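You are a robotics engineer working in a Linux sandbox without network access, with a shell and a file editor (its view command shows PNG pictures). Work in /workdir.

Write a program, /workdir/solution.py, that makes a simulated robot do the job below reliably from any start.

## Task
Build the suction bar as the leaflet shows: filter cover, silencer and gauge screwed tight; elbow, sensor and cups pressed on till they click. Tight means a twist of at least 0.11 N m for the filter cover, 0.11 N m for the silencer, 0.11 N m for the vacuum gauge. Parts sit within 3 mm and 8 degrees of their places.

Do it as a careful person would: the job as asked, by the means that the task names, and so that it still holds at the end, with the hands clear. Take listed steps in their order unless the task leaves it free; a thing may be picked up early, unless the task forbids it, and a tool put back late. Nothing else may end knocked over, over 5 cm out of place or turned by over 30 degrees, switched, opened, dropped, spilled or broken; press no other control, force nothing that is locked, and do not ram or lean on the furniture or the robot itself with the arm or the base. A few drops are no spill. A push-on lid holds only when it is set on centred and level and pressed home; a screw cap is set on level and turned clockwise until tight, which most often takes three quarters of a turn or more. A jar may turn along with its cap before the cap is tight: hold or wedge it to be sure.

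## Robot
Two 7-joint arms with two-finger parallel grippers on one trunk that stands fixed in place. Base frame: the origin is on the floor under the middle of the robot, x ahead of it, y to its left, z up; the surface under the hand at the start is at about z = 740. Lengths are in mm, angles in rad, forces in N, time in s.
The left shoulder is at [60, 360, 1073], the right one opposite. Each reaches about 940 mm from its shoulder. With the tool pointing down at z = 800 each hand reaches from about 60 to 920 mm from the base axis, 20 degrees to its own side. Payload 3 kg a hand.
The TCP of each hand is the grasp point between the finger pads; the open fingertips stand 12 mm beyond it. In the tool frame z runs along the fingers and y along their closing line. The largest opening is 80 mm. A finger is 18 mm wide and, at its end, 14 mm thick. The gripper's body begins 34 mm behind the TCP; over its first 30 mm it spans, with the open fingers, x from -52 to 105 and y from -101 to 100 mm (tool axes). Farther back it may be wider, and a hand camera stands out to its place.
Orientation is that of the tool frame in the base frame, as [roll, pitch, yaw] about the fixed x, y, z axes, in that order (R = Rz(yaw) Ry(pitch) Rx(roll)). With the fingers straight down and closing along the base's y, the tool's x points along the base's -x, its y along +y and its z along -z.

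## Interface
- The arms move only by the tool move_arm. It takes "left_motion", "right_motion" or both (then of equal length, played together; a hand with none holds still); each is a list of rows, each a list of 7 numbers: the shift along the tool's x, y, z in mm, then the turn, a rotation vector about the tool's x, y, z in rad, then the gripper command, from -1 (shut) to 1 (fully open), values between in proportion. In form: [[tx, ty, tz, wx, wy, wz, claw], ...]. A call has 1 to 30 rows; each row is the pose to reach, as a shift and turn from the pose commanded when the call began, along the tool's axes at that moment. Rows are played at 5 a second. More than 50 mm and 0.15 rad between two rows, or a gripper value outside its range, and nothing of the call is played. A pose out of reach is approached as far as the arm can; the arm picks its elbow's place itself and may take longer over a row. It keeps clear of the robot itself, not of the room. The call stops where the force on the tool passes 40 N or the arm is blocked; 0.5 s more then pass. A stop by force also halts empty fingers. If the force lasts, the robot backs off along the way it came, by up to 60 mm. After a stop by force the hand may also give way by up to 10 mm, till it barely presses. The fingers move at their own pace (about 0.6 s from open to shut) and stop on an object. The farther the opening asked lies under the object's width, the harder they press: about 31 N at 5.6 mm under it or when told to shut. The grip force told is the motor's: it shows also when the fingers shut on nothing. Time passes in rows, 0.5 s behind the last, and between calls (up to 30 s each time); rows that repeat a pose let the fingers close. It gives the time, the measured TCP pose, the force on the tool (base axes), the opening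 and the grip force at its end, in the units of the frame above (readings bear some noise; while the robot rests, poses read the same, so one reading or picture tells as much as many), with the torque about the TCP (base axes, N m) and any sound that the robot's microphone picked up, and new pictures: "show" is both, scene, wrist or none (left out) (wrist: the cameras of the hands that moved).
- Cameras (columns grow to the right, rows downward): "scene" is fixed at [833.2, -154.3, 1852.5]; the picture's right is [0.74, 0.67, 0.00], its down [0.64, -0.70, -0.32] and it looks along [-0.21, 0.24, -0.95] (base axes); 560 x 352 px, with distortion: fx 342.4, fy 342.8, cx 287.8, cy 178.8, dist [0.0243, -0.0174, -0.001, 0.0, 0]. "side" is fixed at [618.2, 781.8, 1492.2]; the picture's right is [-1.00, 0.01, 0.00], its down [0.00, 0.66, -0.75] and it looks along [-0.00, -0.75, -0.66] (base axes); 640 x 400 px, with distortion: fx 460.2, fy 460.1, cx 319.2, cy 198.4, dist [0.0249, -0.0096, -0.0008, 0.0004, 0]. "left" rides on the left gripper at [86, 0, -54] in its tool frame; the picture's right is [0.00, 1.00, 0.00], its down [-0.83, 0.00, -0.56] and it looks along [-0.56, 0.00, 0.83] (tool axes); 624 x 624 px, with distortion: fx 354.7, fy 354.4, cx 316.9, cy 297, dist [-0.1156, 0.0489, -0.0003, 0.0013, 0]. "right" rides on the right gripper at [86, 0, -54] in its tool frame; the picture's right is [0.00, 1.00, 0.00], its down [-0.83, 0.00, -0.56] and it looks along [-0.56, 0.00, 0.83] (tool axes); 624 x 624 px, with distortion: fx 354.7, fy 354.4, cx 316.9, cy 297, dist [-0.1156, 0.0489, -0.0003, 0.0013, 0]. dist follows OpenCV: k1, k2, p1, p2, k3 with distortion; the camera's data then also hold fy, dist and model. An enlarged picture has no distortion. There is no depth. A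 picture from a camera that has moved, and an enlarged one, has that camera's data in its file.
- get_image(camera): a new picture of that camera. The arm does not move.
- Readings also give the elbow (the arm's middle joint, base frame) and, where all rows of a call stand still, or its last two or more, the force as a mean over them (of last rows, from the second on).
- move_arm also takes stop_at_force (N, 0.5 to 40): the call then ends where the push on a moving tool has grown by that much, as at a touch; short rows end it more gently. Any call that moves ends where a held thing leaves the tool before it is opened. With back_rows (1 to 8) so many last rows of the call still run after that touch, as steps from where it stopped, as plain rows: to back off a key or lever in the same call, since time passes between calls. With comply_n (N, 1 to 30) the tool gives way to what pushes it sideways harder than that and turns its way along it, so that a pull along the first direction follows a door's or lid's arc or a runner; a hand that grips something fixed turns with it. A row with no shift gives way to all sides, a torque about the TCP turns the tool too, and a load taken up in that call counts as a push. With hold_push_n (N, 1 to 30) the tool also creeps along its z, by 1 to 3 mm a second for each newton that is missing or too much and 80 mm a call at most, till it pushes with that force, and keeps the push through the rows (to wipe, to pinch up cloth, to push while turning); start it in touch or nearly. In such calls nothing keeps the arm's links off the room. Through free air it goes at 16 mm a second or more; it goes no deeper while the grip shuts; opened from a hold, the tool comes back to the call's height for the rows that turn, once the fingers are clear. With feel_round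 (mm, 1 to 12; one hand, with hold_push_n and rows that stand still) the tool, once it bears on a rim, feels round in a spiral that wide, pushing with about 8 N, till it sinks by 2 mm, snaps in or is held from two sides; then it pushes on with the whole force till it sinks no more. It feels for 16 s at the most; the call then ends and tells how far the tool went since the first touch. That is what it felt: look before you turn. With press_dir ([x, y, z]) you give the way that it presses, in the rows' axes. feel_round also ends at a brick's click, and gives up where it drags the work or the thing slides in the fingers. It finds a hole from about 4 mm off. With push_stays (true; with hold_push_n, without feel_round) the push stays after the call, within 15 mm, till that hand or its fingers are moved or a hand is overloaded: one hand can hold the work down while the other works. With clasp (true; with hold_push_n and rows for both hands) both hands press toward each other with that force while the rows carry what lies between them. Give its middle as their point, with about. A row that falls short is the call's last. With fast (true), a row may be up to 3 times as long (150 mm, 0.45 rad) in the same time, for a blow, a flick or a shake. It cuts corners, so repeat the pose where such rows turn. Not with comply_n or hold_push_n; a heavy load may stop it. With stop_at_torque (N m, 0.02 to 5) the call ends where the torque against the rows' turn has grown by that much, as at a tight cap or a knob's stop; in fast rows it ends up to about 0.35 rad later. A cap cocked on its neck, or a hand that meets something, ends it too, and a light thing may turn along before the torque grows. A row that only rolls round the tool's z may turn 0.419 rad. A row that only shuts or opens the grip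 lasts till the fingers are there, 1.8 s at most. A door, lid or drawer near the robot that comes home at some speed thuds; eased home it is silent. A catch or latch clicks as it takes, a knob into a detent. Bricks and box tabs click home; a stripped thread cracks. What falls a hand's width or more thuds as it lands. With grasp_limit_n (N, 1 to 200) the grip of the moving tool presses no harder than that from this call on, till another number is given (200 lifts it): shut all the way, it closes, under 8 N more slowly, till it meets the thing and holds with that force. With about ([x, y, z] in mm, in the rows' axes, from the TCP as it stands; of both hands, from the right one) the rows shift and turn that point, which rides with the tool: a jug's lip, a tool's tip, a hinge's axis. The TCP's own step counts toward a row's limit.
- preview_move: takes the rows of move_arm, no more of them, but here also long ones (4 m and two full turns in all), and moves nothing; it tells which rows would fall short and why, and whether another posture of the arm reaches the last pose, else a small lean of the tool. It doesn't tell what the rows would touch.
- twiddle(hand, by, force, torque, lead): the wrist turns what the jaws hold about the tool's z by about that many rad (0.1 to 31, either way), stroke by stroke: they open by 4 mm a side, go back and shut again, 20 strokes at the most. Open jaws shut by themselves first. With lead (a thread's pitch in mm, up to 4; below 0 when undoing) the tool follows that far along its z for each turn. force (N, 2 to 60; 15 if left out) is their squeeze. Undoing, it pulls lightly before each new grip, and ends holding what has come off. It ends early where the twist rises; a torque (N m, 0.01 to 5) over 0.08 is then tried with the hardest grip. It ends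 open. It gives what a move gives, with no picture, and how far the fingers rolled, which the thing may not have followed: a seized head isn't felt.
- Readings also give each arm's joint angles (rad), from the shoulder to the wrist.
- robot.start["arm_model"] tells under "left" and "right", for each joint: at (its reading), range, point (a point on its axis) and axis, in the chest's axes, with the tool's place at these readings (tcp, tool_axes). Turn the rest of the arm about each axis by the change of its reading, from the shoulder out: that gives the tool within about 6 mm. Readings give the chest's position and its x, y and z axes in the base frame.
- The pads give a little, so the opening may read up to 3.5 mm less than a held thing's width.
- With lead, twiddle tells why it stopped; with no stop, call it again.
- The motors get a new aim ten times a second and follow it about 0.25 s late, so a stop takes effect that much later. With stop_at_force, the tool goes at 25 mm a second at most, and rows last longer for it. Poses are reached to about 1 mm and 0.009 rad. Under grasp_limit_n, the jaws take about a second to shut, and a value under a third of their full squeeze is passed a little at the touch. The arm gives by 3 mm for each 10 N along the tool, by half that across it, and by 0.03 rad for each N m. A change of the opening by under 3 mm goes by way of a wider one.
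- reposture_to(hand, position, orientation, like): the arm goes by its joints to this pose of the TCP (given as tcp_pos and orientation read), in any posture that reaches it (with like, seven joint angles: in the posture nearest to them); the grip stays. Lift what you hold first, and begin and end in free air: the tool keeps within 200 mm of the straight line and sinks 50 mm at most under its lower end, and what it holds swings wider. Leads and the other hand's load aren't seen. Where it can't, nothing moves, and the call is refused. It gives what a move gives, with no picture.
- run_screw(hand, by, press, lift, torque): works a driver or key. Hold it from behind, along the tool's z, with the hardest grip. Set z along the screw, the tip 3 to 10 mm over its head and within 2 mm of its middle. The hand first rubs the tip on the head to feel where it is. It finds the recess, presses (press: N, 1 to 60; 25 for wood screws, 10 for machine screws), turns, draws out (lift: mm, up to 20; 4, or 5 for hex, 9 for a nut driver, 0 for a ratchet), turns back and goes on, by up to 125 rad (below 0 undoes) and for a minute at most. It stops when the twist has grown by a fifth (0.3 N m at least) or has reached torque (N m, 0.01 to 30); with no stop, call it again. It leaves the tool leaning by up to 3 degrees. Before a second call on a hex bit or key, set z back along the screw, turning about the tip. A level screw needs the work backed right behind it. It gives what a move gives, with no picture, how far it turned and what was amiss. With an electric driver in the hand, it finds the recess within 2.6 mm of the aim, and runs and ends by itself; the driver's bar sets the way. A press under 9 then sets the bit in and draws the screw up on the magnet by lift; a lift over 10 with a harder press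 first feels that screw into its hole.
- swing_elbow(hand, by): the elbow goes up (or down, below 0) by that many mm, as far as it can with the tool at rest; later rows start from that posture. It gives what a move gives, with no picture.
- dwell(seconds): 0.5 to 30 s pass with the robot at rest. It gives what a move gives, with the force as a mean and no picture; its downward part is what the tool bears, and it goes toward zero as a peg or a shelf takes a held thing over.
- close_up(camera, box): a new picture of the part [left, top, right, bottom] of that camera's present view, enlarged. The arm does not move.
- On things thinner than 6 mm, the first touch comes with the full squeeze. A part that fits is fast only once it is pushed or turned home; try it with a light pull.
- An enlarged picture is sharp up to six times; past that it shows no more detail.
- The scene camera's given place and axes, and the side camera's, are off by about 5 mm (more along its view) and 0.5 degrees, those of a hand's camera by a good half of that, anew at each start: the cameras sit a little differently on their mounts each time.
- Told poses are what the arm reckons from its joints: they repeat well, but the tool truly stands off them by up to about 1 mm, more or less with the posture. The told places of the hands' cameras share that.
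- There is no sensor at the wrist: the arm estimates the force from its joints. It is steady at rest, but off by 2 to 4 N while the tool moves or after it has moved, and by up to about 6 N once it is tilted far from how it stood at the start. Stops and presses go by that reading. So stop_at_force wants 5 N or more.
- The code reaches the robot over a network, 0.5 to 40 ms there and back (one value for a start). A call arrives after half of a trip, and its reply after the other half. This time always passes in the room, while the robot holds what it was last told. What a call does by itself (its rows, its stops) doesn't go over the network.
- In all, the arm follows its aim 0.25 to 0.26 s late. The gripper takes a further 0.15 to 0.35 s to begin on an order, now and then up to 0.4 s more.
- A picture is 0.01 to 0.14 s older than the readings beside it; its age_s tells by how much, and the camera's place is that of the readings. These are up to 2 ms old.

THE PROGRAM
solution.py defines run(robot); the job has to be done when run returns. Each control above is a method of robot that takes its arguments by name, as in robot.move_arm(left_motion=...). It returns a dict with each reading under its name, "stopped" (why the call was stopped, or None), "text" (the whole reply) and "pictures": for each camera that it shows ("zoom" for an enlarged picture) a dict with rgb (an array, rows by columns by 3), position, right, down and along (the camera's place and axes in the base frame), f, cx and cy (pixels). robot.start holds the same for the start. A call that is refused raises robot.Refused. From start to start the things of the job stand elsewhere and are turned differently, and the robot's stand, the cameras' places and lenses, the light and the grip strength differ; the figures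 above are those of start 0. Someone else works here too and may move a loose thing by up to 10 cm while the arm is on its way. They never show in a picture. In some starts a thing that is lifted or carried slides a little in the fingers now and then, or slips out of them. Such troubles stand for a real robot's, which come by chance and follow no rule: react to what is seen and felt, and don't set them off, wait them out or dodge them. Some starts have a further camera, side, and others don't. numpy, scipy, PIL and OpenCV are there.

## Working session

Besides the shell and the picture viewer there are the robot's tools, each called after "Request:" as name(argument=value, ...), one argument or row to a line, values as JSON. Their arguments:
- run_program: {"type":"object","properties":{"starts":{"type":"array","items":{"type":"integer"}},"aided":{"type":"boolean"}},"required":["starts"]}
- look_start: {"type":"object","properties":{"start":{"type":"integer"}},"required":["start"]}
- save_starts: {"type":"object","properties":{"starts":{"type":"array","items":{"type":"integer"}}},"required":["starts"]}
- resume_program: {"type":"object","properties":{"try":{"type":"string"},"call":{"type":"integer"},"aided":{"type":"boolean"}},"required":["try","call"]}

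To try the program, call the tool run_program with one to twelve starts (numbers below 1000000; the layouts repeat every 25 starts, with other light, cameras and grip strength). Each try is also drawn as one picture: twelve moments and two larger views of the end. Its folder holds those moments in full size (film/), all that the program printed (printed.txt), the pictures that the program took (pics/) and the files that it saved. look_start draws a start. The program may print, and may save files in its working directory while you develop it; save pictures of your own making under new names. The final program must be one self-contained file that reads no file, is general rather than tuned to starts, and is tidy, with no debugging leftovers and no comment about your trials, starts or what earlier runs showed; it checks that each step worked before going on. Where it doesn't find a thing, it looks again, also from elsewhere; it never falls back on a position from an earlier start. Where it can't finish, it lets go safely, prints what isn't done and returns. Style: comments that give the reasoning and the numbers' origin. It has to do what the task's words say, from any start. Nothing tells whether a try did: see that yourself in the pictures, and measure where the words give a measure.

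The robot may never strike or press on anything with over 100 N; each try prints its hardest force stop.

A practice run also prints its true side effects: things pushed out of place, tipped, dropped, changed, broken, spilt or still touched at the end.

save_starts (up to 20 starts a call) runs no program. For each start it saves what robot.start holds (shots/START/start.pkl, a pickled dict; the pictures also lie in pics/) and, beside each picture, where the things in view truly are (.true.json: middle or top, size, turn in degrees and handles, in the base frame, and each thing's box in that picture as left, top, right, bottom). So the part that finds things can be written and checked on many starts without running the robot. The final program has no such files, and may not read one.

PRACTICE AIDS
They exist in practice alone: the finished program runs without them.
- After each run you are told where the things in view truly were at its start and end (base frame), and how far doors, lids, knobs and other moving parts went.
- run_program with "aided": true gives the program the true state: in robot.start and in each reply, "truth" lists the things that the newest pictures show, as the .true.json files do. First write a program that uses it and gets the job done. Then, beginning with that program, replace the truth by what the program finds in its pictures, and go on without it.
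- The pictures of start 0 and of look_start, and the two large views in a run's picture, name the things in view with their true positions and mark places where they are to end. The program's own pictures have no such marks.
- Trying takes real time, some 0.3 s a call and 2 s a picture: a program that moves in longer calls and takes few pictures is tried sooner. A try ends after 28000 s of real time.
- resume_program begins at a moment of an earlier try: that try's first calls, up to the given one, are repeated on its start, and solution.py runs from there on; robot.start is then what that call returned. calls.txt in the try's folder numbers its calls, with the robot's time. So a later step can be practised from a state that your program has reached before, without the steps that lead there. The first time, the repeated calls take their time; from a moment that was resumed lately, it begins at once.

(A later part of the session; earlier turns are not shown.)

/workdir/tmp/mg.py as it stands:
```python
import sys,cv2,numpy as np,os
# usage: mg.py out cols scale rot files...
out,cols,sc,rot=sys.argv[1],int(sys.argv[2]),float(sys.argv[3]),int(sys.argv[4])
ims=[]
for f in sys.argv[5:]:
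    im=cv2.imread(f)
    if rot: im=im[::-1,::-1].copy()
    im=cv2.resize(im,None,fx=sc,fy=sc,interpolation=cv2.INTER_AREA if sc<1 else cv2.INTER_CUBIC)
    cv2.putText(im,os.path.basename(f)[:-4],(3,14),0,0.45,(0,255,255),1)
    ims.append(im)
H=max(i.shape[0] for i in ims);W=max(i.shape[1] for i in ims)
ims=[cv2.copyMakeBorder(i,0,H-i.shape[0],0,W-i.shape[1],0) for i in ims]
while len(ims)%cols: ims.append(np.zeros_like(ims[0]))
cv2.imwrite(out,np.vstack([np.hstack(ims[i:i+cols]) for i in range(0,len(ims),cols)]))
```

View /workdir/tmp/s1.png

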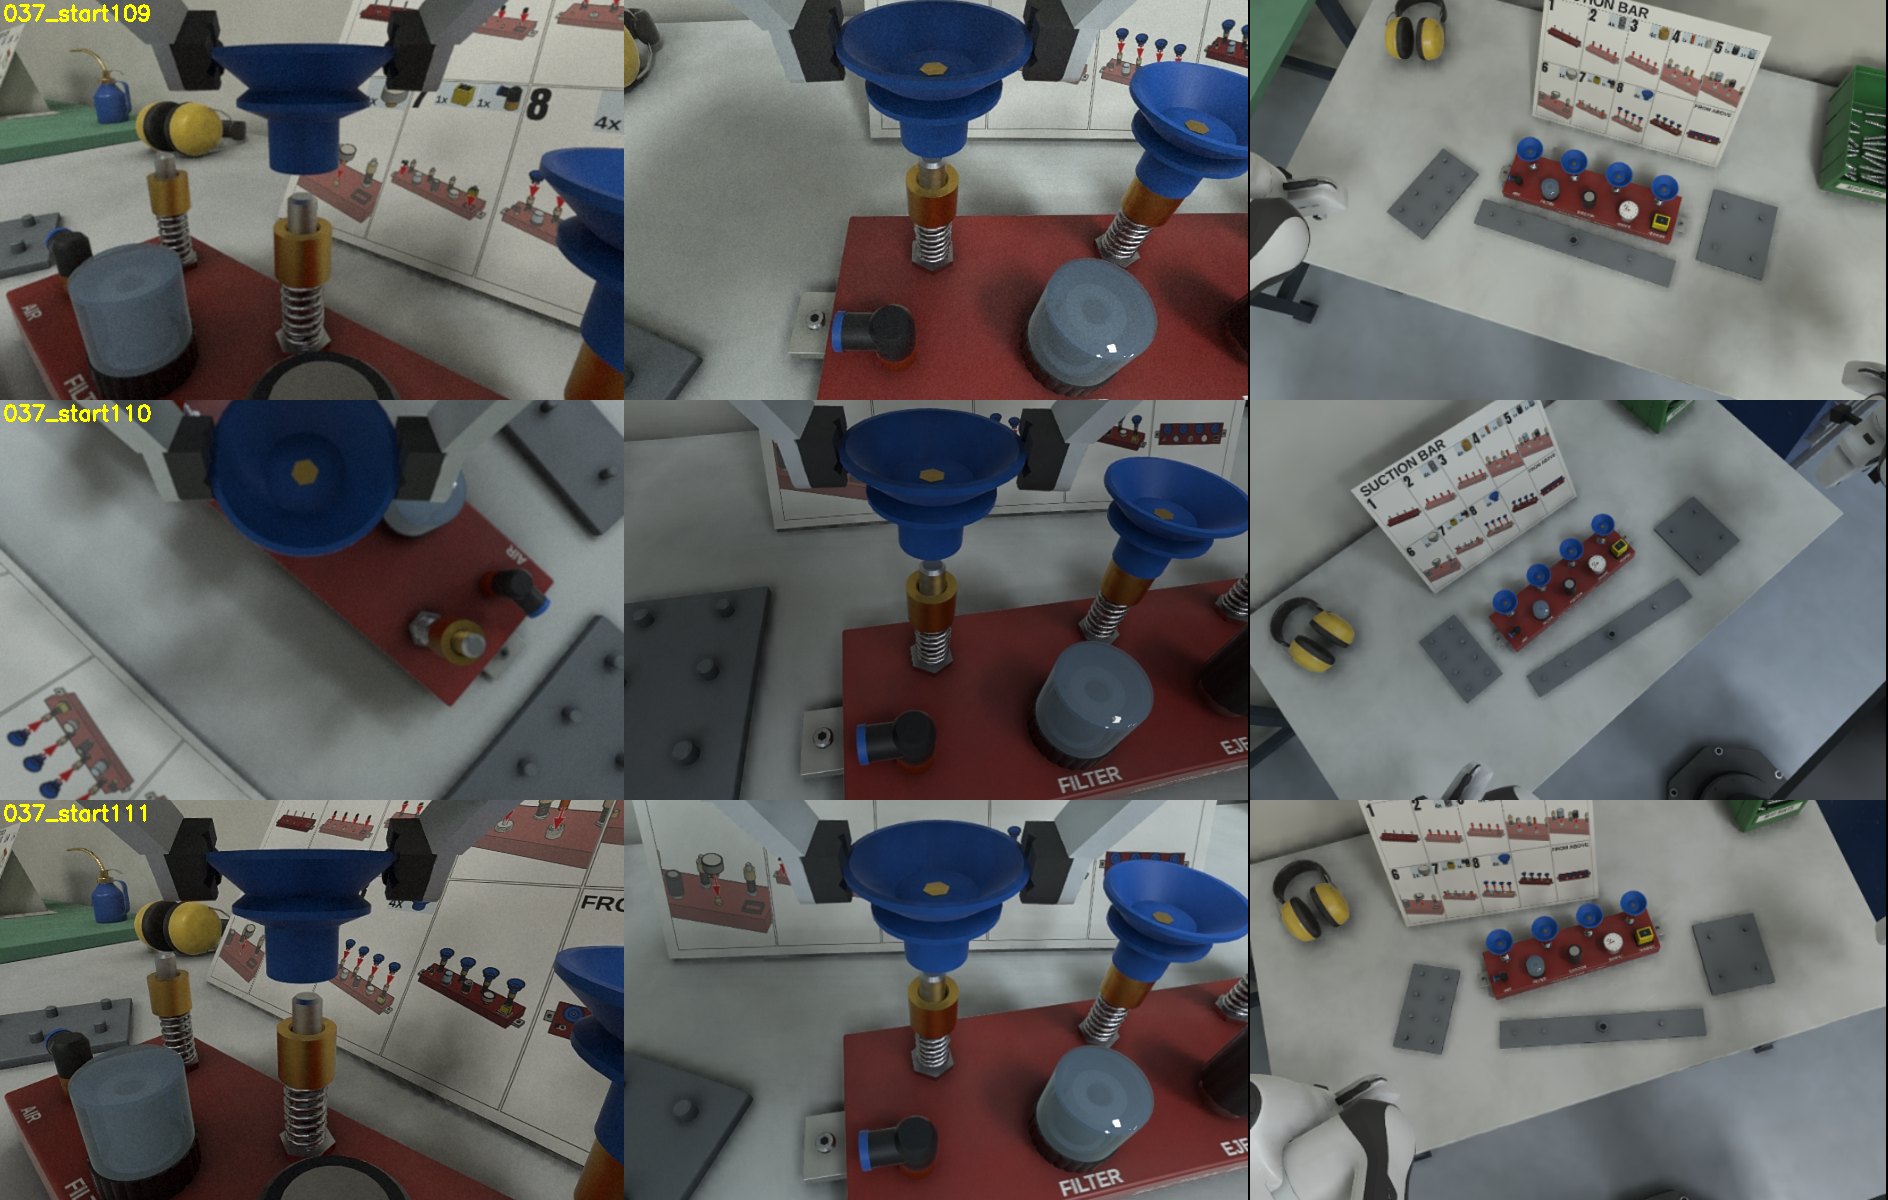

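View /workdir/tmp/s2.png

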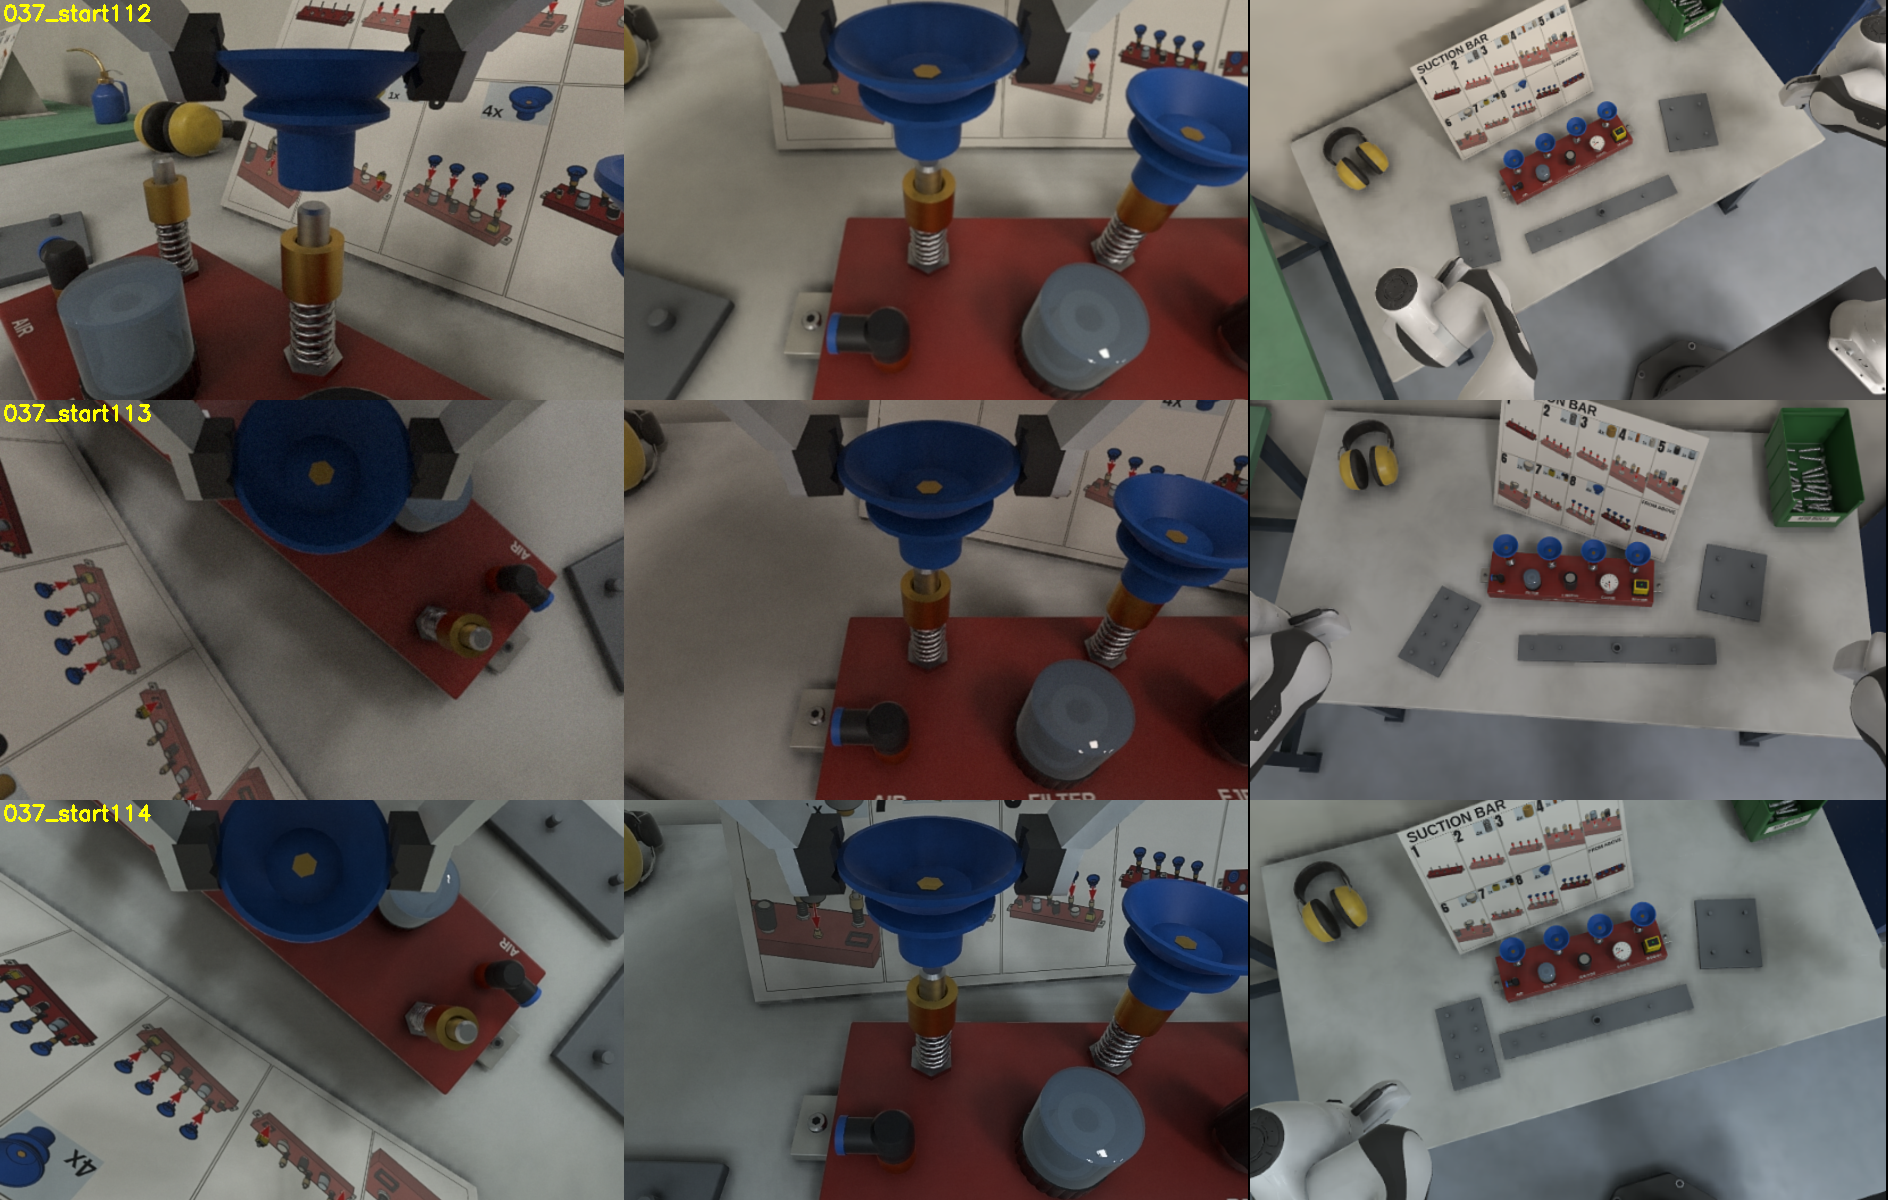

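```bash
cd /workdir && python tmp/mg.py tmp/s3.png 5 0.55 1 runs/036*/o*_seated_sensor.jpg runs/031*/o*_seated_sensor.jpg; cat src/e_plan.py
```

```text
# ------------------------------------------------------------------ planning

LEANS = np.radians([0, 6, 12, 18, 24, 30, 36, 42, 48, 54, -8, -16, -22, -26, -30, -35])
APPROACH = 14.0  # where there is room, the jaws come down open by this much more than a part's width


@dataclass(eq=False)
class Part:
    kind: Kind
    T: np.ndarray      # its pose as last seen
    seat: Seat = None  # the seat that it is on, fast or not

    @property
    def middle(self):
        return self.kind.middle(self.T)

    @property
    def upset(self):
        """0 on its foot, 1 on its side, 2 on its head; a hand can tip it by one such step at a time."""
        return int(slant(self.T) > 0.1) + int(slant(self.T) > 2.3)


@dataclass
class Grasp:
    hand: Hand
    part: Part
    cost: float
    stances: np.ndarray  # all that hold the part alike; the one to take comes first
    held: np.ndarray     # the part's pose in the tool's frame
    width: float
    square: bool         # whether the pads meet the part squarely; if not, it turns as they close
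    opening: float = 0.0

    @property
    def stance(self):
        return self.stances[0]

    @property
    def carried(self):
        return self.hand.T @ self.held

    @property
    def firm(self):
        """Whether the jaws are shut on the part; its width may read up to 3.5 mm less than it is."""
        return self.hand.opening == 0 and (self.width - 5.5 if self.square else 2) < self.hand.width < self.width + 2.5


@dataclass
class Obstacles:
    """What the hand has to keep clear of: points on the things, a level, and stances that have failed."""
    cloud: np.ndarray
    floor: float
    failed: list = ()

    def around(self, part):
        """The same for a hand that comes straight down to a part, and stays over what that lies on."""
        level, near = part.kind.lowest(part.T), self.cloud[norm(self.cloud[:, :2] - part.middle[:2]) < 130]
        swept = np.vstack([self.cloud] + [near - depth * UP for depth in range(12, 60, 12)])
        swept = swept[swept[:, 2] > level + 3]
        _, distinct = np.unique(np.round(swept / 2) @ (1e6, 1e3, 1), return_index=True)
        return Obstacles(swept[distinct], max(self.floor, level), self.failed)

    def clearance(self, stances, opening):
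        """The narrowest gap, up to 50 mm, that the hand leaves in each of the stances."""
        axes, pinches, gap = tool_axes(stances), stances[:, :3], np.full(len(stances), 50.0)
        for low, high in np.array((gripper_shape(opening) + WRIST).boxes, float):
            middles, half = pinches + axes @ ((low + high) / 2 - PINCH * UP), (high - low) / 2
            least, most = middles - np.abs(axes) @ half, middles + np.abs(axes) @ half
            if high[2] < -30:  # only the fingers may go down to the floor's level
                gap = np.minimum(gap, least[:, 2] - self.floor)
            near, margin = self.cloud, gap.max()
            for i in (2, 1, 0):
                near = near[(near[:, i] > least[:, i].min() - margin) & (near[:, i] < most[:, i].max() + margin)]
            local = axes.transpose(0, 2, 1) @ (near.T - middles[:, :, None])
            gap = np.minimum(gap, (np.abs(local) - half[:, None]).max(1).min(1, initial=50))
            if gap.max() < 0:
                break
        return gap


def easiest(hand, choices, opening, obstacles, after):
    """Of (cost, stances) choices, the stance with most room and least strain: (its cost, it), or (inf, None)."""
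    best = np.inf, None
    for cost, stances in choices:
        stances = hand.unwound(stances)
        stances = stances[(hand.stretch(stances) < FULL_STRETCH) & (np.abs(hand.roll(stances)) < ROLL_RANGE)]
        if len(stances) and cost < best[0]:
            gap = obstacles.clearance(stances, opening)
            cost = (cost + ((hand.stretch(stances) - EASY_STRETCH).clip(0) / 8) ** 2
                    + ((10 - gap).clip(0) / 3) ** 2 + (stances[:, 4] / 0.45) ** 2
                    + 0.2 * np.abs(hand.roll(stances) - hand.roll(after)))
            for failed in obstacles.failed:
                cost += 15 * np.exp(-norm(np.c_[(stances - failed)[:, :3] / 10, wrap(stances - failed, np.pi)[:, 3:]]))
            cost[gap < 0] = np.inf
            if cost.min() < best[0]:
                best = cost.min(), stances[cost.argmin()]
    return best


def headroom(lean):
    """How high the pinch has to be for the corner of a fingertip, 8 mm on and 9 mm aside, to stay 1 mm up."""
    return 8 * np.cos(lean) + 9 * abs(np.sin(lean)) + 1


def square_pinches(kind, T):
    """Where the pads meet a part at T squarely: (cost, width, point, headings that all hold it alike)."""
    on_end = abs(T[2, 2]) > 0.97
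    for rank, pinch in enumerate([*kind.pinches, Pinch(kind.height / 2, kind.height, UP)]):
        across = np.cross(T[:3, 2], UP) if pinch.line is None else T[:3, :3] @ pinch.line
        point = apply(T, pinch.height * UP) + pinch.middle * across
        if abs(across[2]) < 0.25 and (T[2, 2] < 0.97 or pinch.height >= kind.height / 2):
            families = [around(36)] if on_end and pinch.line is None else bearing(across) + [[-np.pi / 2], [np.pi / 2]]
            for headings, aside in itertools.product(families, [0] if on_end else [0, -5, 5]):
                yield rank + abs(aside) / 2, pinch.width, point + aside * np.cross(across, UP), headings


def rough_pinches(kind, T):
    """The same for jaws that close on a part from any side, which serves to get it out of a tight place."""
    for heading in around(24):
        across = spin(heading)[:3, 1]
        reach = (apply(T, kind.shape.cloud) - kind.middle(T)) @ across
        yield 20, np.ptp(reach), kind.middle(T) + across * (reach.min() + reach.max()) / 2, [heading]


def grasps_of(hands, part, obstacles, rough=False):
    """The grasps of a part that the hands have the reach and the room for."""
    kind, obstacles, grasps = part.kind, obstacles.around(part), []
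    ways = [(square_pinches, part.T)] + [(rough_pinches, part.T)] * rough
    if kind.reversible and part.upset:
        ways.append((square_pinches, part.T @ pose(kind.height * UP, (np.pi, 0, 0))))
    for pinches, T in ways:
        square = pinches is square_pinches
        for (cost, width, point, headings), lean in itertools.product(pinches(kind, T), LEANS):
            rise = max(0, kind.lowest(T) + headroom(lean) - point[2])
            stances = np.array([(*point + rise * UP, heading, lean) for heading in headings])
            held = inverse(tool_pose(stances[0])) @ T
            # The pads have to get down past the part's widest place, and the gripper's body has to clear it.
            if rise > headroom(lean) - 4.5 or apply(held, kind.shape.cloud)[:, 2].min() < -31:
                continue
            for hand in hands:
                for more, opening in ((0, width + APPROACH), (8, width + PLAY)):
                    total, stance = easiest(hand, [(cost + more, stances)], opening, obstacles, hand.stance)
                    if stance is not None:
                        grasps.append(Grasp(hand, part, total, stances, held, width, square, opening))
                        break
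    return grasps


def best_grasp(grasps, destination, obstacles):
    """Of a part's grasps, the one that best suits both taking it and setting it down at a destination; or None."""
    best, limit = None, np.inf
    for grasp in sorted(grasps, key=lambda grasp: grasp.cost):
        if grasp.cost < limit:
            more, there = easiest(grasp.hand, destination(grasp), grasp.width + PLAY, obstacles, grasp.hand.stance)
            if grasp.cost + more < limit:
                best, limit = (grasp, there), grasp.cost + more
    if best is None:
        return None
    grasp, there = best
    _, stance = easiest(grasp.hand, [(0, grasp.stances)], grasp.opening, obstacles.around(grasp.part), there)
    held = inverse(tool_pose(stance)) @ tool_pose(grasp.stance) @ grasp.held
    return replace(grasp, cost=limit, stances=stance[None], held=held)


def upright_lean(held):
    """The lean at which a held part is upright."""
    return np.arctan2(held[0, 2], -held[2, 2])


def placings(kind, held, goal, headings=around(36)):
    """Stances that have a held part stand upright at goal; a round one may have any of the headings."""
    lean = upright_lean(held)
    if kind.period:
        turn = bearing(goal[:3, 0]) - bearing(tool_axes((0, 0, 0, 0, lean)) @ held[:3, 0])
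        headings = turn + np.arange(0, 6, kind.period)
    stances = np.array([(*goal[:3, 3], heading, lean) for heading in headings])
    stances[:, :3] -= tool_axes(stances) @ (held[:3, 3] - PINCH * UP)
    return stances


def onto_seat(seat, bar):
    """A destination: for a grasp, the (cost, stances) that put its part on a seat."""
    def choices(grasp):
        held, most = grasp.held, 0.07 if seat.joint == "screw" else 1.1  # a screw's axis has to be the tool's
        if grasp.square and abs(held[1, 2]) < 0.2 and abs(upright_lean(held)) < most:
            yield 0, placings(seat.kind, held, bar @ pose((*seat.at, seat.home + seat.drop)))
    return choices


def onto_table(goal):
    """A destination: the table, with the part resting there about as the part goal does."""
    kind, leans = goal.kind, np.array(sorted(span(1.05, 0.03), key=abs))
    axes = tool_axes(np.outer(leans, (0, 0, 0, 0, 1)))
    level = 2 if goal.upset == 1 else 0  # an axis of the part that tells its heading
    headings = bearing(goal.T[:3, level]) + (span(0.2, 0.2) if kind.period or level else around(18))
    # Let go at up to 14 degrees, every part falls back on its foot; onto its side it falls from twice that.
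    allowances = [(0, 0.02), (2, 0.12), (6, 0.24)] + [(12, 0.48)] * (goal.upset == 1)

    def choices(grasp):
        turns = axes @ grasp.held[:3, :3]
        if kind.period:
            tilts = np.arccos(np.clip(turns[:, 2] @ goal.T[2, :3], -1, 1))
        else:
            tilts = np.abs(np.arccos(np.clip(turns[:, 2, 2], -1, 1)) - slant(goal.T))
        for cost, allowed in allowances if grasp.square or goal.upset == grasp.part.upset else ():
            for i in np.flatnonzero(tilts < allowed)[:1]:
                stances = np.array([(0, 0, 0, heading - bearing(turns[i, :, level]), leans[i]) for heading in headings])
                height = -kind.lowest(tool_pose(stances[0]) @ grasp.held)
                stances[:, :3] = goal.middle - tool_axes(stances) @ (kind.middle(grasp.held) - PINCH * UP)
                stances[:, 2] = kind.lowest(goal.T) + max(height, headroom(leans[i]))
                if height > headroom(leans[i]) - 3:
                    yield cost, stances
    return choices


def longest_stroke(hand, stance, opening, obstacles):
    """First and last heading of the longest clockwise turn that the open hand has room for."""
    headings = stance[3] - hand.roll(stance) - span(ROLL_RANGE - 0.1, 0.05)
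    gap = obstacles.clearance(np.array([(*stance[:3], heading, 0) for heading in headings]), opening)
    for need in (5, 3, 1):
        runs = [list(run) for free, run in itertools.groupby(range(len(gap)), lambda i: gap[i] > need) if free]
        run = max(runs, key=len, default=[])
        if len(run) > 25:
            return headings[run[0]], headings[run[-1]]
    raise Trouble("there is no room to turn the hand")
```

View /workdir/tmp/s3.png

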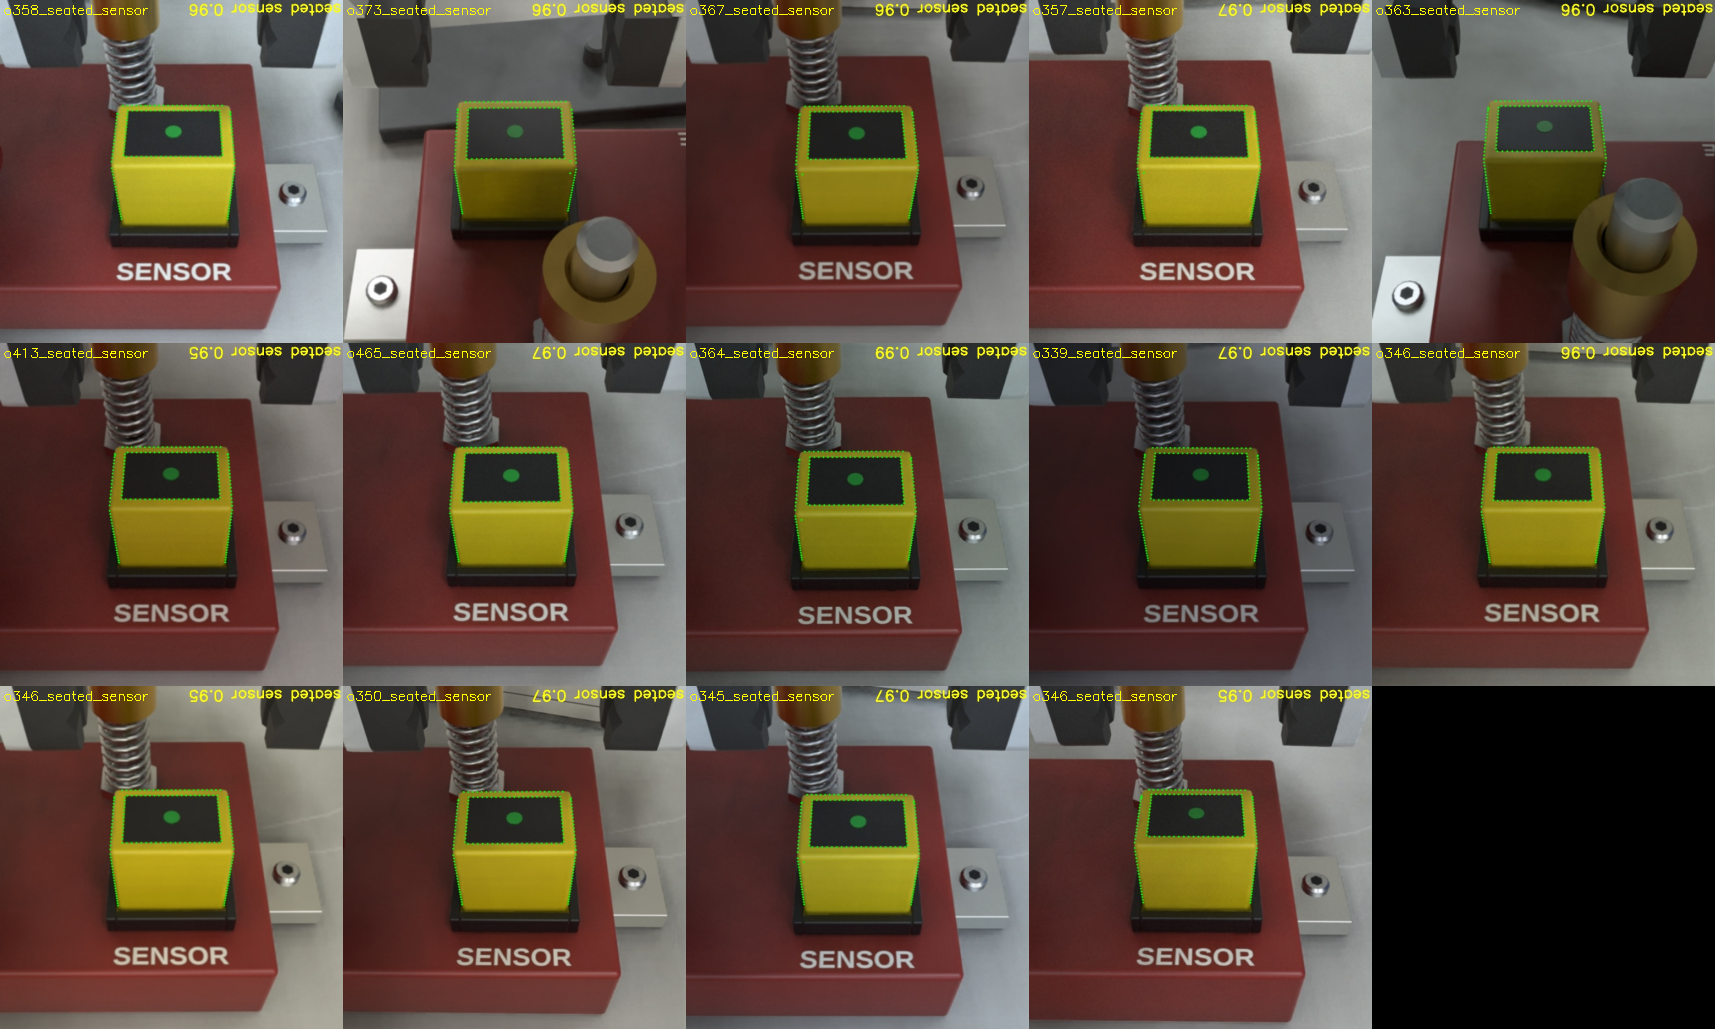

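Request:
run_program(
  starts=[115,116,117,118,125,119],
)

```text
start 115: the program ran to its end; ended at 752 s after 456 calls; force stops 0; side effects: none; picture: runs/038_start115/film.png
truly, at the start (base frame, mm): coil spring middle [770.0, 427.0, 763.0], turned -116.0 degrees; brass bush middle [747.0, 380.0, 757.0], turned -116.0 degrees; coil spring middle [811.0, 407.0, 763.0], turned -116.0 degrees; brass bush middle [789.0, 360.0, 757.0], turned -116.0 degrees; coil spring middle [853.0, 387.0, 763.0], turned -116.0 degrees; brass bush middle [830.0, 340.0, 757.0], turned -116.0 degrees; coil spring middle [894.0, 367.0, 763.0], turned -116.0 degrees; brass bush middle [872.0, 320.0, 757.0], turned -116.0 degrees; white filter middle [654.0, 112.0, 761.0], turned -88.0 degrees; ejector cartridge middle [658.0, -8.0, 766.0], turned -88.0 degrees; suction cup middle [780.0, -212.0, 765.0], turned -103.0 degrees; suction cup middle [868.0, -232.0, 765.0], turned -103.0 degrees; suction cup middle [763.0, -288.0, 765.0], turned -103.0 degrees; suction cup middle [851.0, -308.0, 765.0], turned -103.0 degrees; air elbow middle [652.0, 178.0, 763.0], turned -88.0 degrees; filter cover middle [656.0, 52.0, 769.0], turned -88.0 degrees
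truly, at the end (base frame, mm): coil spring middle [834.0, 185.0, 789.0], turned -136.0 degrees; brass bush middle [834.0, 185.0, 813.0], turned -126.0 degrees; coil spring middle [834.0, 95.0, 789.0], turned -135.0 degrees; brass bush middle [834.0, 95.0, 813.0], turned -136.0 degrees; coil spring middle [833.0, 4.0, 789.0], turned -156.0 degrees; brass bush middle [834.0, 5.0, 813.0], turned -115.0 degrees; coil spring middle [835.0, -86.0, 789.0], turned -166.0 degrees; brass bush middle [834.0, -86.0, 813.0], turned -146.0 degrees; white filter middle [788.0, 132.0, 793.0], turned -79.0 degrees; ejector cartridge middle [788.0, 49.0, 788.0], turned -90.0 degrees; suction cup middle [834.0, 4.0, 840.0], turned -83.0 degrees; suction cup middle [834.0, 185.0, 840.0], turned -63.0 degrees; suction cup middle [834.0, -86.0, 840.0], turned -53.0 degrees; suction cup middle [834.0, 95.0, 840.0], turned -143.0 degrees; air elbow middle [788.0, 206.0, 785.0], turned -91.0 degrees; filter cover middle [788.0, 132.0, 792.0], turned 115.0 degrees
The suction bar is built.

start 116: the program ran to its end; ended at 776 s after 468 calls; force stops 0; side effects: none; picture: runs/038_start116/film.png
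truly, at the start (base frame, mm): coil spring middle [612.0, 371.0, 763.0], turned -87.0 degrees; brass bush middle [615.0, 319.0, 757.0], turned -87.0 degrees; coil spring middle [658.0, 374.0, 763.0], turned -87.0 degrees; brass bush middle [660.0, 322.0, 757.0], turned -87.0 degrees; coil spring middle [703.0, 376.0, 763.0], turned -87.0 degrees; brass bush middle [706.0, 324.0, 757.0], turned -87.0 degrees; coil spring middle [749.0, 379.0, 763.0], turned -87.0 degrees; brass bush middle [752.0, 327.0, 757.0], turned -87.0 degrees; white filter middle [631.0, 171.0, 761.0], turned -76.0 degrees; ejector cartridge middle [659.0, 54.0, 766.0], turned -76.0 degrees; suction cup middle [838.0, -263.0, 765.0], turned -88.0 degrees; suction cup middle [928.0, -261.0, 765.0], turned -88.0 degrees; suction cup middle [841.0, -341.0, 765.0], turned -88.0 degrees; suction cup middle [931.0, -338.0, 765.0], turned -88.0 degrees; air elbow middle [615.0, 235.0, 763.0], turned -76.0 degrees; filter cover middle [645.0, 113.0, 769.0], turned -76.0 degrees
truly, at the end (base frame, mm): coil spring middle [834.0, 185.0, 789.0], turned -96.0 degrees; brass bush middle [834.0, 185.0, 813.0], turned -93.0 degrees; coil spring middle [835.0, 95.0, 789.0], turned -106.0 degrees; brass bush middle [834.0, 95.0, 813.0], turned -107.0 degrees; coil spring middle [834.0, 4.0, 789.0], turned -117.0 degrees; brass bush middle [834.0, 4.0, 813.0], turned -107.0 degrees; coil spring middle [835.0, -86.0, 789.0], turned -117.0 degrees; brass bush middle [834.0, -86.0, 813.0], turned -117.0 degrees; white filter middle [788.0, 132.0, 793.0], turned -56.0 degrees; ejector cartridge middle [788.0, 50.0, 788.0], turned -66.0 degrees; suction cup middle [834.0, 4.0, 840.0], turned -69.0 degrees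; suction cup middle [834.0, 185.0, 840.0], turned -40.0 degrees; suction cup middle [834.0, -86.0, 840.0], turned -58.0 degrees; suction cup middle [834.0, 95.0, 840.0], turned -58.0 degrees; air elbow middle [788.0, 206.0, 785.0], turned -90.0 degrees; filter cover middle [788.0, 132.0, 792.0], turned 151.0 degrees
Trouble with the cup: it is not in the fingers, which are 0 mm apart.
The suction bar is built.

start 117: the program ran to its end; ended at 790 s after 478 calls; force stops 0; side effects: none; picture: runs/038_start117/film.png
truly, at the start (base frame, mm): coil spring middle [687.0, 402.0, 763.0], turned -82.0 degrees; brass bush middle [694.0, 350.0, 757.0], turned -82.0 degrees; coil spring middle [733.0, 408.0, 763.0], turned -82.0 degrees; brass bush middle [740.0, 356.0, 757.0], turned -82.0 degrees; coil spring middle [779.0, 414.0, 763.0], turned -82.0 degrees; brass bush middle [786.0, 362.0, 757.0], turned -82.0 degrees; coil spring middle [824.0, 420.0, 763.0], turned -82.0 degrees; brass bush middle [831.0, 368.0, 757.0], turned -82.0 degrees; white filter middle [636.0, 151.0, 761.0], turned -86.0 degrees; ejector cartridge middle [644.0, 32.0, 766.0], turned -86.0 degrees; suction cup middle [779.0, -190.0, 765.0], turned -112.0 degrees; suction cup middle [862.0, -224.0, 765.0], turned -112.0 degrees; suction cup middle [750.0, -263.0, 765.0], turned -112.0 degrees; suction cup middle [833.0, -296.0, 765.0], turned -112.0 degrees; air elbow middle [631.0, 217.0, 763.0], turned -86.0 degrees; filter cover middle [640.0, 92.0, 769.0], turned -86.0 degrees
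truly, at the end (base frame, mm): coil spring middle [834.0, 185.0, 789.0], turned -103.0 degrees; brass bush middle [834.0, 186.0, 813.0], turned -69.0 degrees; coil spring middle [834.0, 96.0, 789.0], turned -103.0 degrees; brass bush middle [834.0, 95.0, 813.0], turned -105.0 degrees; coil spring middle [834.0, 4.0, 789.0], turned -85.0 degrees; brass bush middle [834.0, 5.0, 813.0], turned -112.0 degrees; coil spring middle [834.0, -86.0, 789.0], turned -122.0 degrees; brass bush middle [834.0, -86.0, 813.0], turned -104.0 degrees; white filter middle [788.0, 132.0, 793.0], turned -87.0 degrees; ejector cartridge middle [788.0, 50.0, 788.0], turned -86.0 degrees; suction cup middle [834.0, 5.0, 840.0], turned -103.0 degrees; suction cup middle [834.0, 186.0, 840.0], turned -71.0 degrees; suction cup middle [834.0, -86.0, 840.0], turned -102.0 degrees; suction cup middle [834.0, 95.0, 840.0], turned -92.0 degrees; air elbow middle [788.0, 206.0, 785.0], turned -90.0 degrees; filter cover middle [788.0, 132.0, 792.0], turned 123.0 degrees
Trouble with the bush: it is not in the fingers, which are 0 mm apart.
The suction bar is built.

start 118: the program ran to its end; ended at 991 s after 524 calls; force stops 0; side effects: none; picture: runs/038_start118/film.png
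truly, at the start (base frame, mm): coil spring middle [755.0, 362.0, 763.0], turned -89.0 degrees; brass bush middle [756.0, 310.0, 757.0], turned -89.0 degrees; coil spring middle [801.0, 363.0, 763.0], turned -89.0 degrees; brass bush middle [802.0, 311.0, 757.0], turned -89.0 degrees; coil spring middle [847.0, 363.0, 763.0], turned -89.0 degrees; brass bush middle [848.0, 311.0, 757.0], turned -89.0 degrees; coil spring middle [893.0, 364.0, 763.0], turned -89.0 degrees; brass bush middle [894.0, 312.0, 757.0], turned -89.0 degrees; white filter middle [618.0, 205.0, 761.0], turned -82.0 degrees; ejector cartridge middle [634.0, 86.0, 766.0], turned -82.0 degrees; suction cup middle [702.0, -199.0, 765.0], turned -105.0 degrees; suction cup middle [789.0, -222.0, 765.0], turned -105.0 degrees; suction cup middle [682.0, -275.0, 765.0], turned -105.0 degrees; suction cup middle [769.0, -298.0, 765.0], turned -105.0 degrees; air elbow middle [609.0, 270.0, 763.0], turned -82.0 degrees; filter cover middle [626.0, 146.0, 769.0], turned -82.0 degrees
truly, at the end (base frame, mm): coil spring middle [834.0, 186.0, 789.0], turned -99.0 degrees; brass bush middle [834.0, 185.0, 813.0], turned -90.0 degrees; coil spring middle [834.0, 95.0, 789.0], turned 119.0 degrees; brass bush middle [834.0, 95.0, 813.0], turned -109.0 degrees; coil spring middle [834.0, 4.0, 789.0], turned -109.0 degrees; brass bush middle [834.0, 4.0, 813.0], turned -102.0 degrees; coil spring middle [834.0, -86.0, 789.0], turned -110.0 degrees; brass bush middle [834.0, -86.0, 813.0], turned -159.0 degrees; white filter middle [788.0, 132.0, 793.0], turned -62.0 degrees; ejector cartridge middle [788.0, 49.0, 788.0], turned -83.0 degrees; suction cup middle [834.0, 4.0, 840.0], turned -85.0 degrees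; suction cup middle [834.0, 185.0, 840.0], turned -67.0 degrees; suction cup middle [834.0, -86.0, 840.0], turned -55.0 degrees; suction cup middle [834.0, 95.0, 840.0], turned -5.0 degrees; air elbow middle [788.0, 206.0, 785.0], turned -90.0 degrees; filter cover middle [788.0, 132.0, 792.0], turned 131.0 degrees
Trouble with the spring: the left hand was stopped on its way (stopped in row 16 (left hand): the held thing left the tool; the commanded pose is now the measured one).
Trouble with the spring: the left hand was stopped on its way (stopped in row 8 (left hand): the held thing left the tool; the commanded pose is now the measured one).
The suction bar is built.

start 125: the program ran to its end; ended at 753 s after 472 calls; force stops 0; side effects: none; picture: runs/038_start125/film.png
truly, at the start (base frame, mm): coil spring middle [616.0, 356.0, 763.0], turned -96.0 degrees; brass bush middle [610.0, 304.0, 757.0], turned -96.0 degrees; coil spring middle [661.0, 351.0, 763.0], turned -96.0 degrees; brass bush middle [656.0, 299.0, 757.0], turned -96.0 degrees; coil spring middle [707.0, 346.0, 763.0], turned -96.0 degrees; brass bush middle [701.0, 294.0, 757.0], turned -96.0 degrees; coil spring middle [753.0, 341.0, 763.0], turned -96.0 degrees; brass bush middle [747.0, 289.0, 757.0], turned -96.0 degrees; white filter middle [680.0, 157.0, 761.0], turned -90.0 degrees; ejector cartridge middle [680.0, 37.0, 766.0], turned -90.0 degrees; suction cup middle [676.0, -230.0, 765.0], turned -118.0 degrees; suction cup middle [755.0, -272.0, 765.0], turned -118.0 degrees; suction cup middle [639.0, -299.0, 765.0], turned -118.0 degrees; suction cup middle [718.0, -341.0, 765.0], turned -118.0 degrees; air elbow middle [681.0, 223.0, 763.0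], turned -90.0 degrees; filter cover middle [680.0, 97.0, 769.0], turned -90.0 degrees
truly, at the end (base frame, mm): coil spring middle [835.0, 186.0, 789.0], turned -107.0 degrees; brass bush middle [834.0, 186.0, 813.0], turned -106.0 degrees; coil spring middle [834.0, 95.0, 789.0], turned -117.0 degrees; brass bush middle [834.0, 95.0, 813.0], turned -86.0 degrees; coil spring middle [834.0, 4.0, 789.0], turned -117.0 degrees; brass bush middle [834.0, 4.0, 813.0], turned -117.0 degrees; coil spring middle [834.0, -86.0, 789.0], turned -126.0 degrees; brass bush middle [834.0, -86.0, 813.0], turned -136.0 degrees; white filter middle [788.0, 132.0, 793.0], turned -120.0 degrees; ejector cartridge middle [788.0, 49.0, 788.0], turned -91.0 degrees; suction cup middle [834.0, 4.0, 840.0], turned -108.0 degrees; suction cup middle [834.0, 185.0, 840.0], turned -77.0 degrees; suction cup middle [834.0, -86.0, 840.0], turned -108.0 degrees; suction cup middle [834.0, 95.0, 840.0], turned -76.0 degrees; air elbow middle [788.0, 206.0, 785.0], turned -90.0 degrees; filter cover middle [788.0, 132.0, 792.0], turned 116.0 degrees
Trouble with the cup: it has moved too far in the fingers.
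The suction bar is built.

start 119: the program ran to its end; ended at 725 s after 448 calls; force stops 0; side effects: none; picture: runs/038_start119/film.png
truly, at the start (base frame, mm): coil spring middle [743.0, 344.0, 763.0], turned -82.0 degrees; brass bush middle [750.0, 292.0, 757.0], turned -82.0 degrees; coil spring middle [789.0, 350.0, 763.0], turned -82.0 degrees; brass bush middle [796.0, 299.0, 757.0], turned -82.0 degrees; coil spring middle [834.0, 356.0, 763.0], turned -82.0 degrees; brass bush middle [841.0, 305.0, 757.0], turned -82.0 degrees; coil spring middle [880.0, 363.0, 763.0], turned -82.0 degrees; brass bush middle [887.0, 311.0, 757.0], turned -82.0 degrees; white filter middle [649.0, 197.0, 761.0], turned -96.0 degrees; ejector cartridge middle [636.0, 78.0, 766.0], turned -96.0 degrees; suction cup middle [742.0, -238.0, 765.0], turned -126.0 degrees; suction cup middle [815.0, -291.0, 765.0], turned -126.0 degrees; suction cup middle [697.0, -301.0, 765.0], turned -126.0 degrees; suction cup middle [770.0, -354.0, 765.0], turned -126.0 degrees; air elbow middle [657.0, 263.0, 763.0], turned -96.0 degrees; filter cover middle [643.0, 138.0, 769.0], turned -96.0 degrees
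truly, at the end (base frame, mm): coil spring middle [834.0, 185.0, 789.0], turned -92.0 degrees; brass bush middle [834.0, 185.0, 813.0], turned -82.0 degrees; coil spring middle [834.0, 95.0, 789.0], turned -101.0 degrees; brass bush middle [834.0, 95.0, 813.0], turned -93.0 degrees; coil spring middle [834.0, 4.0, 789.0], turned -112.0 degrees; brass bush middle [834.0, 5.0, 813.0], turned -132.0 degrees; coil spring middle [834.0, -87.0, 789.0], turned -124.0 degrees; brass bush middle [834.0, -86.0, 813.0], turned -122.0 degrees; white filter middle [788.0, 132.0, 793.0], turned -128.0 degrees; ejector cartridge middle [788.0, 50.0, 788.0], turned -106.0 degrees; suction cup middle [834.0, 4.0, 840.0], turned -96.0 degrees; suction cup middle [834.0, 185.0, 840.0], turned -86.0 degrees; suction cup middle [834.0, -86.0, 840.0], turned -116.0 degrees; suction cup middle [834.0, 95.0, 840.0], turned -96.0 degrees; air elbow middle [788.0, 206.0, 785.0], turned -91.0 degrees; filter cover middle [788.0, 132.0, 792.0], turned 100.0 degrees
The suction bar is built.
```

```bash
cd /workdir && cat > tmp/ends.py <<'E'
import sys,glob,cv2,numpy as np,os
ims=[]
for p in sys.argv[2:]:
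  for d in sorted(glob.glob('runs/'+p)):
    im=cv2.imread(sorted(glob.glob(d+'/film/*.png'))[-1]); im=cv2.resize(im,(640,400)); cv2.putText(im,os.path.basename(d),(3,20),0,0.7,(0,255,255),2); ims.append(im)
while len(ims)%3: ims.append(0*ims[0])
cv2.imwrite(sys.argv[1],np.vstack([np.hstack(ims[i:i+3]) for i in range(0,len(ims),3)]))
E
python tmp/ends.py tmp/s1.png '038*'
python tmp/mg.py tmp/s2.png 8 0.36 1 $(ls runs/038_start116/pics/*.png | tail -24)
python tmp/mg.py tmp/s3.png 8 0.36 1 $(ls runs/038_start117/pics/*.png | sed -n '32,63p')
```

```text
(no output)
```

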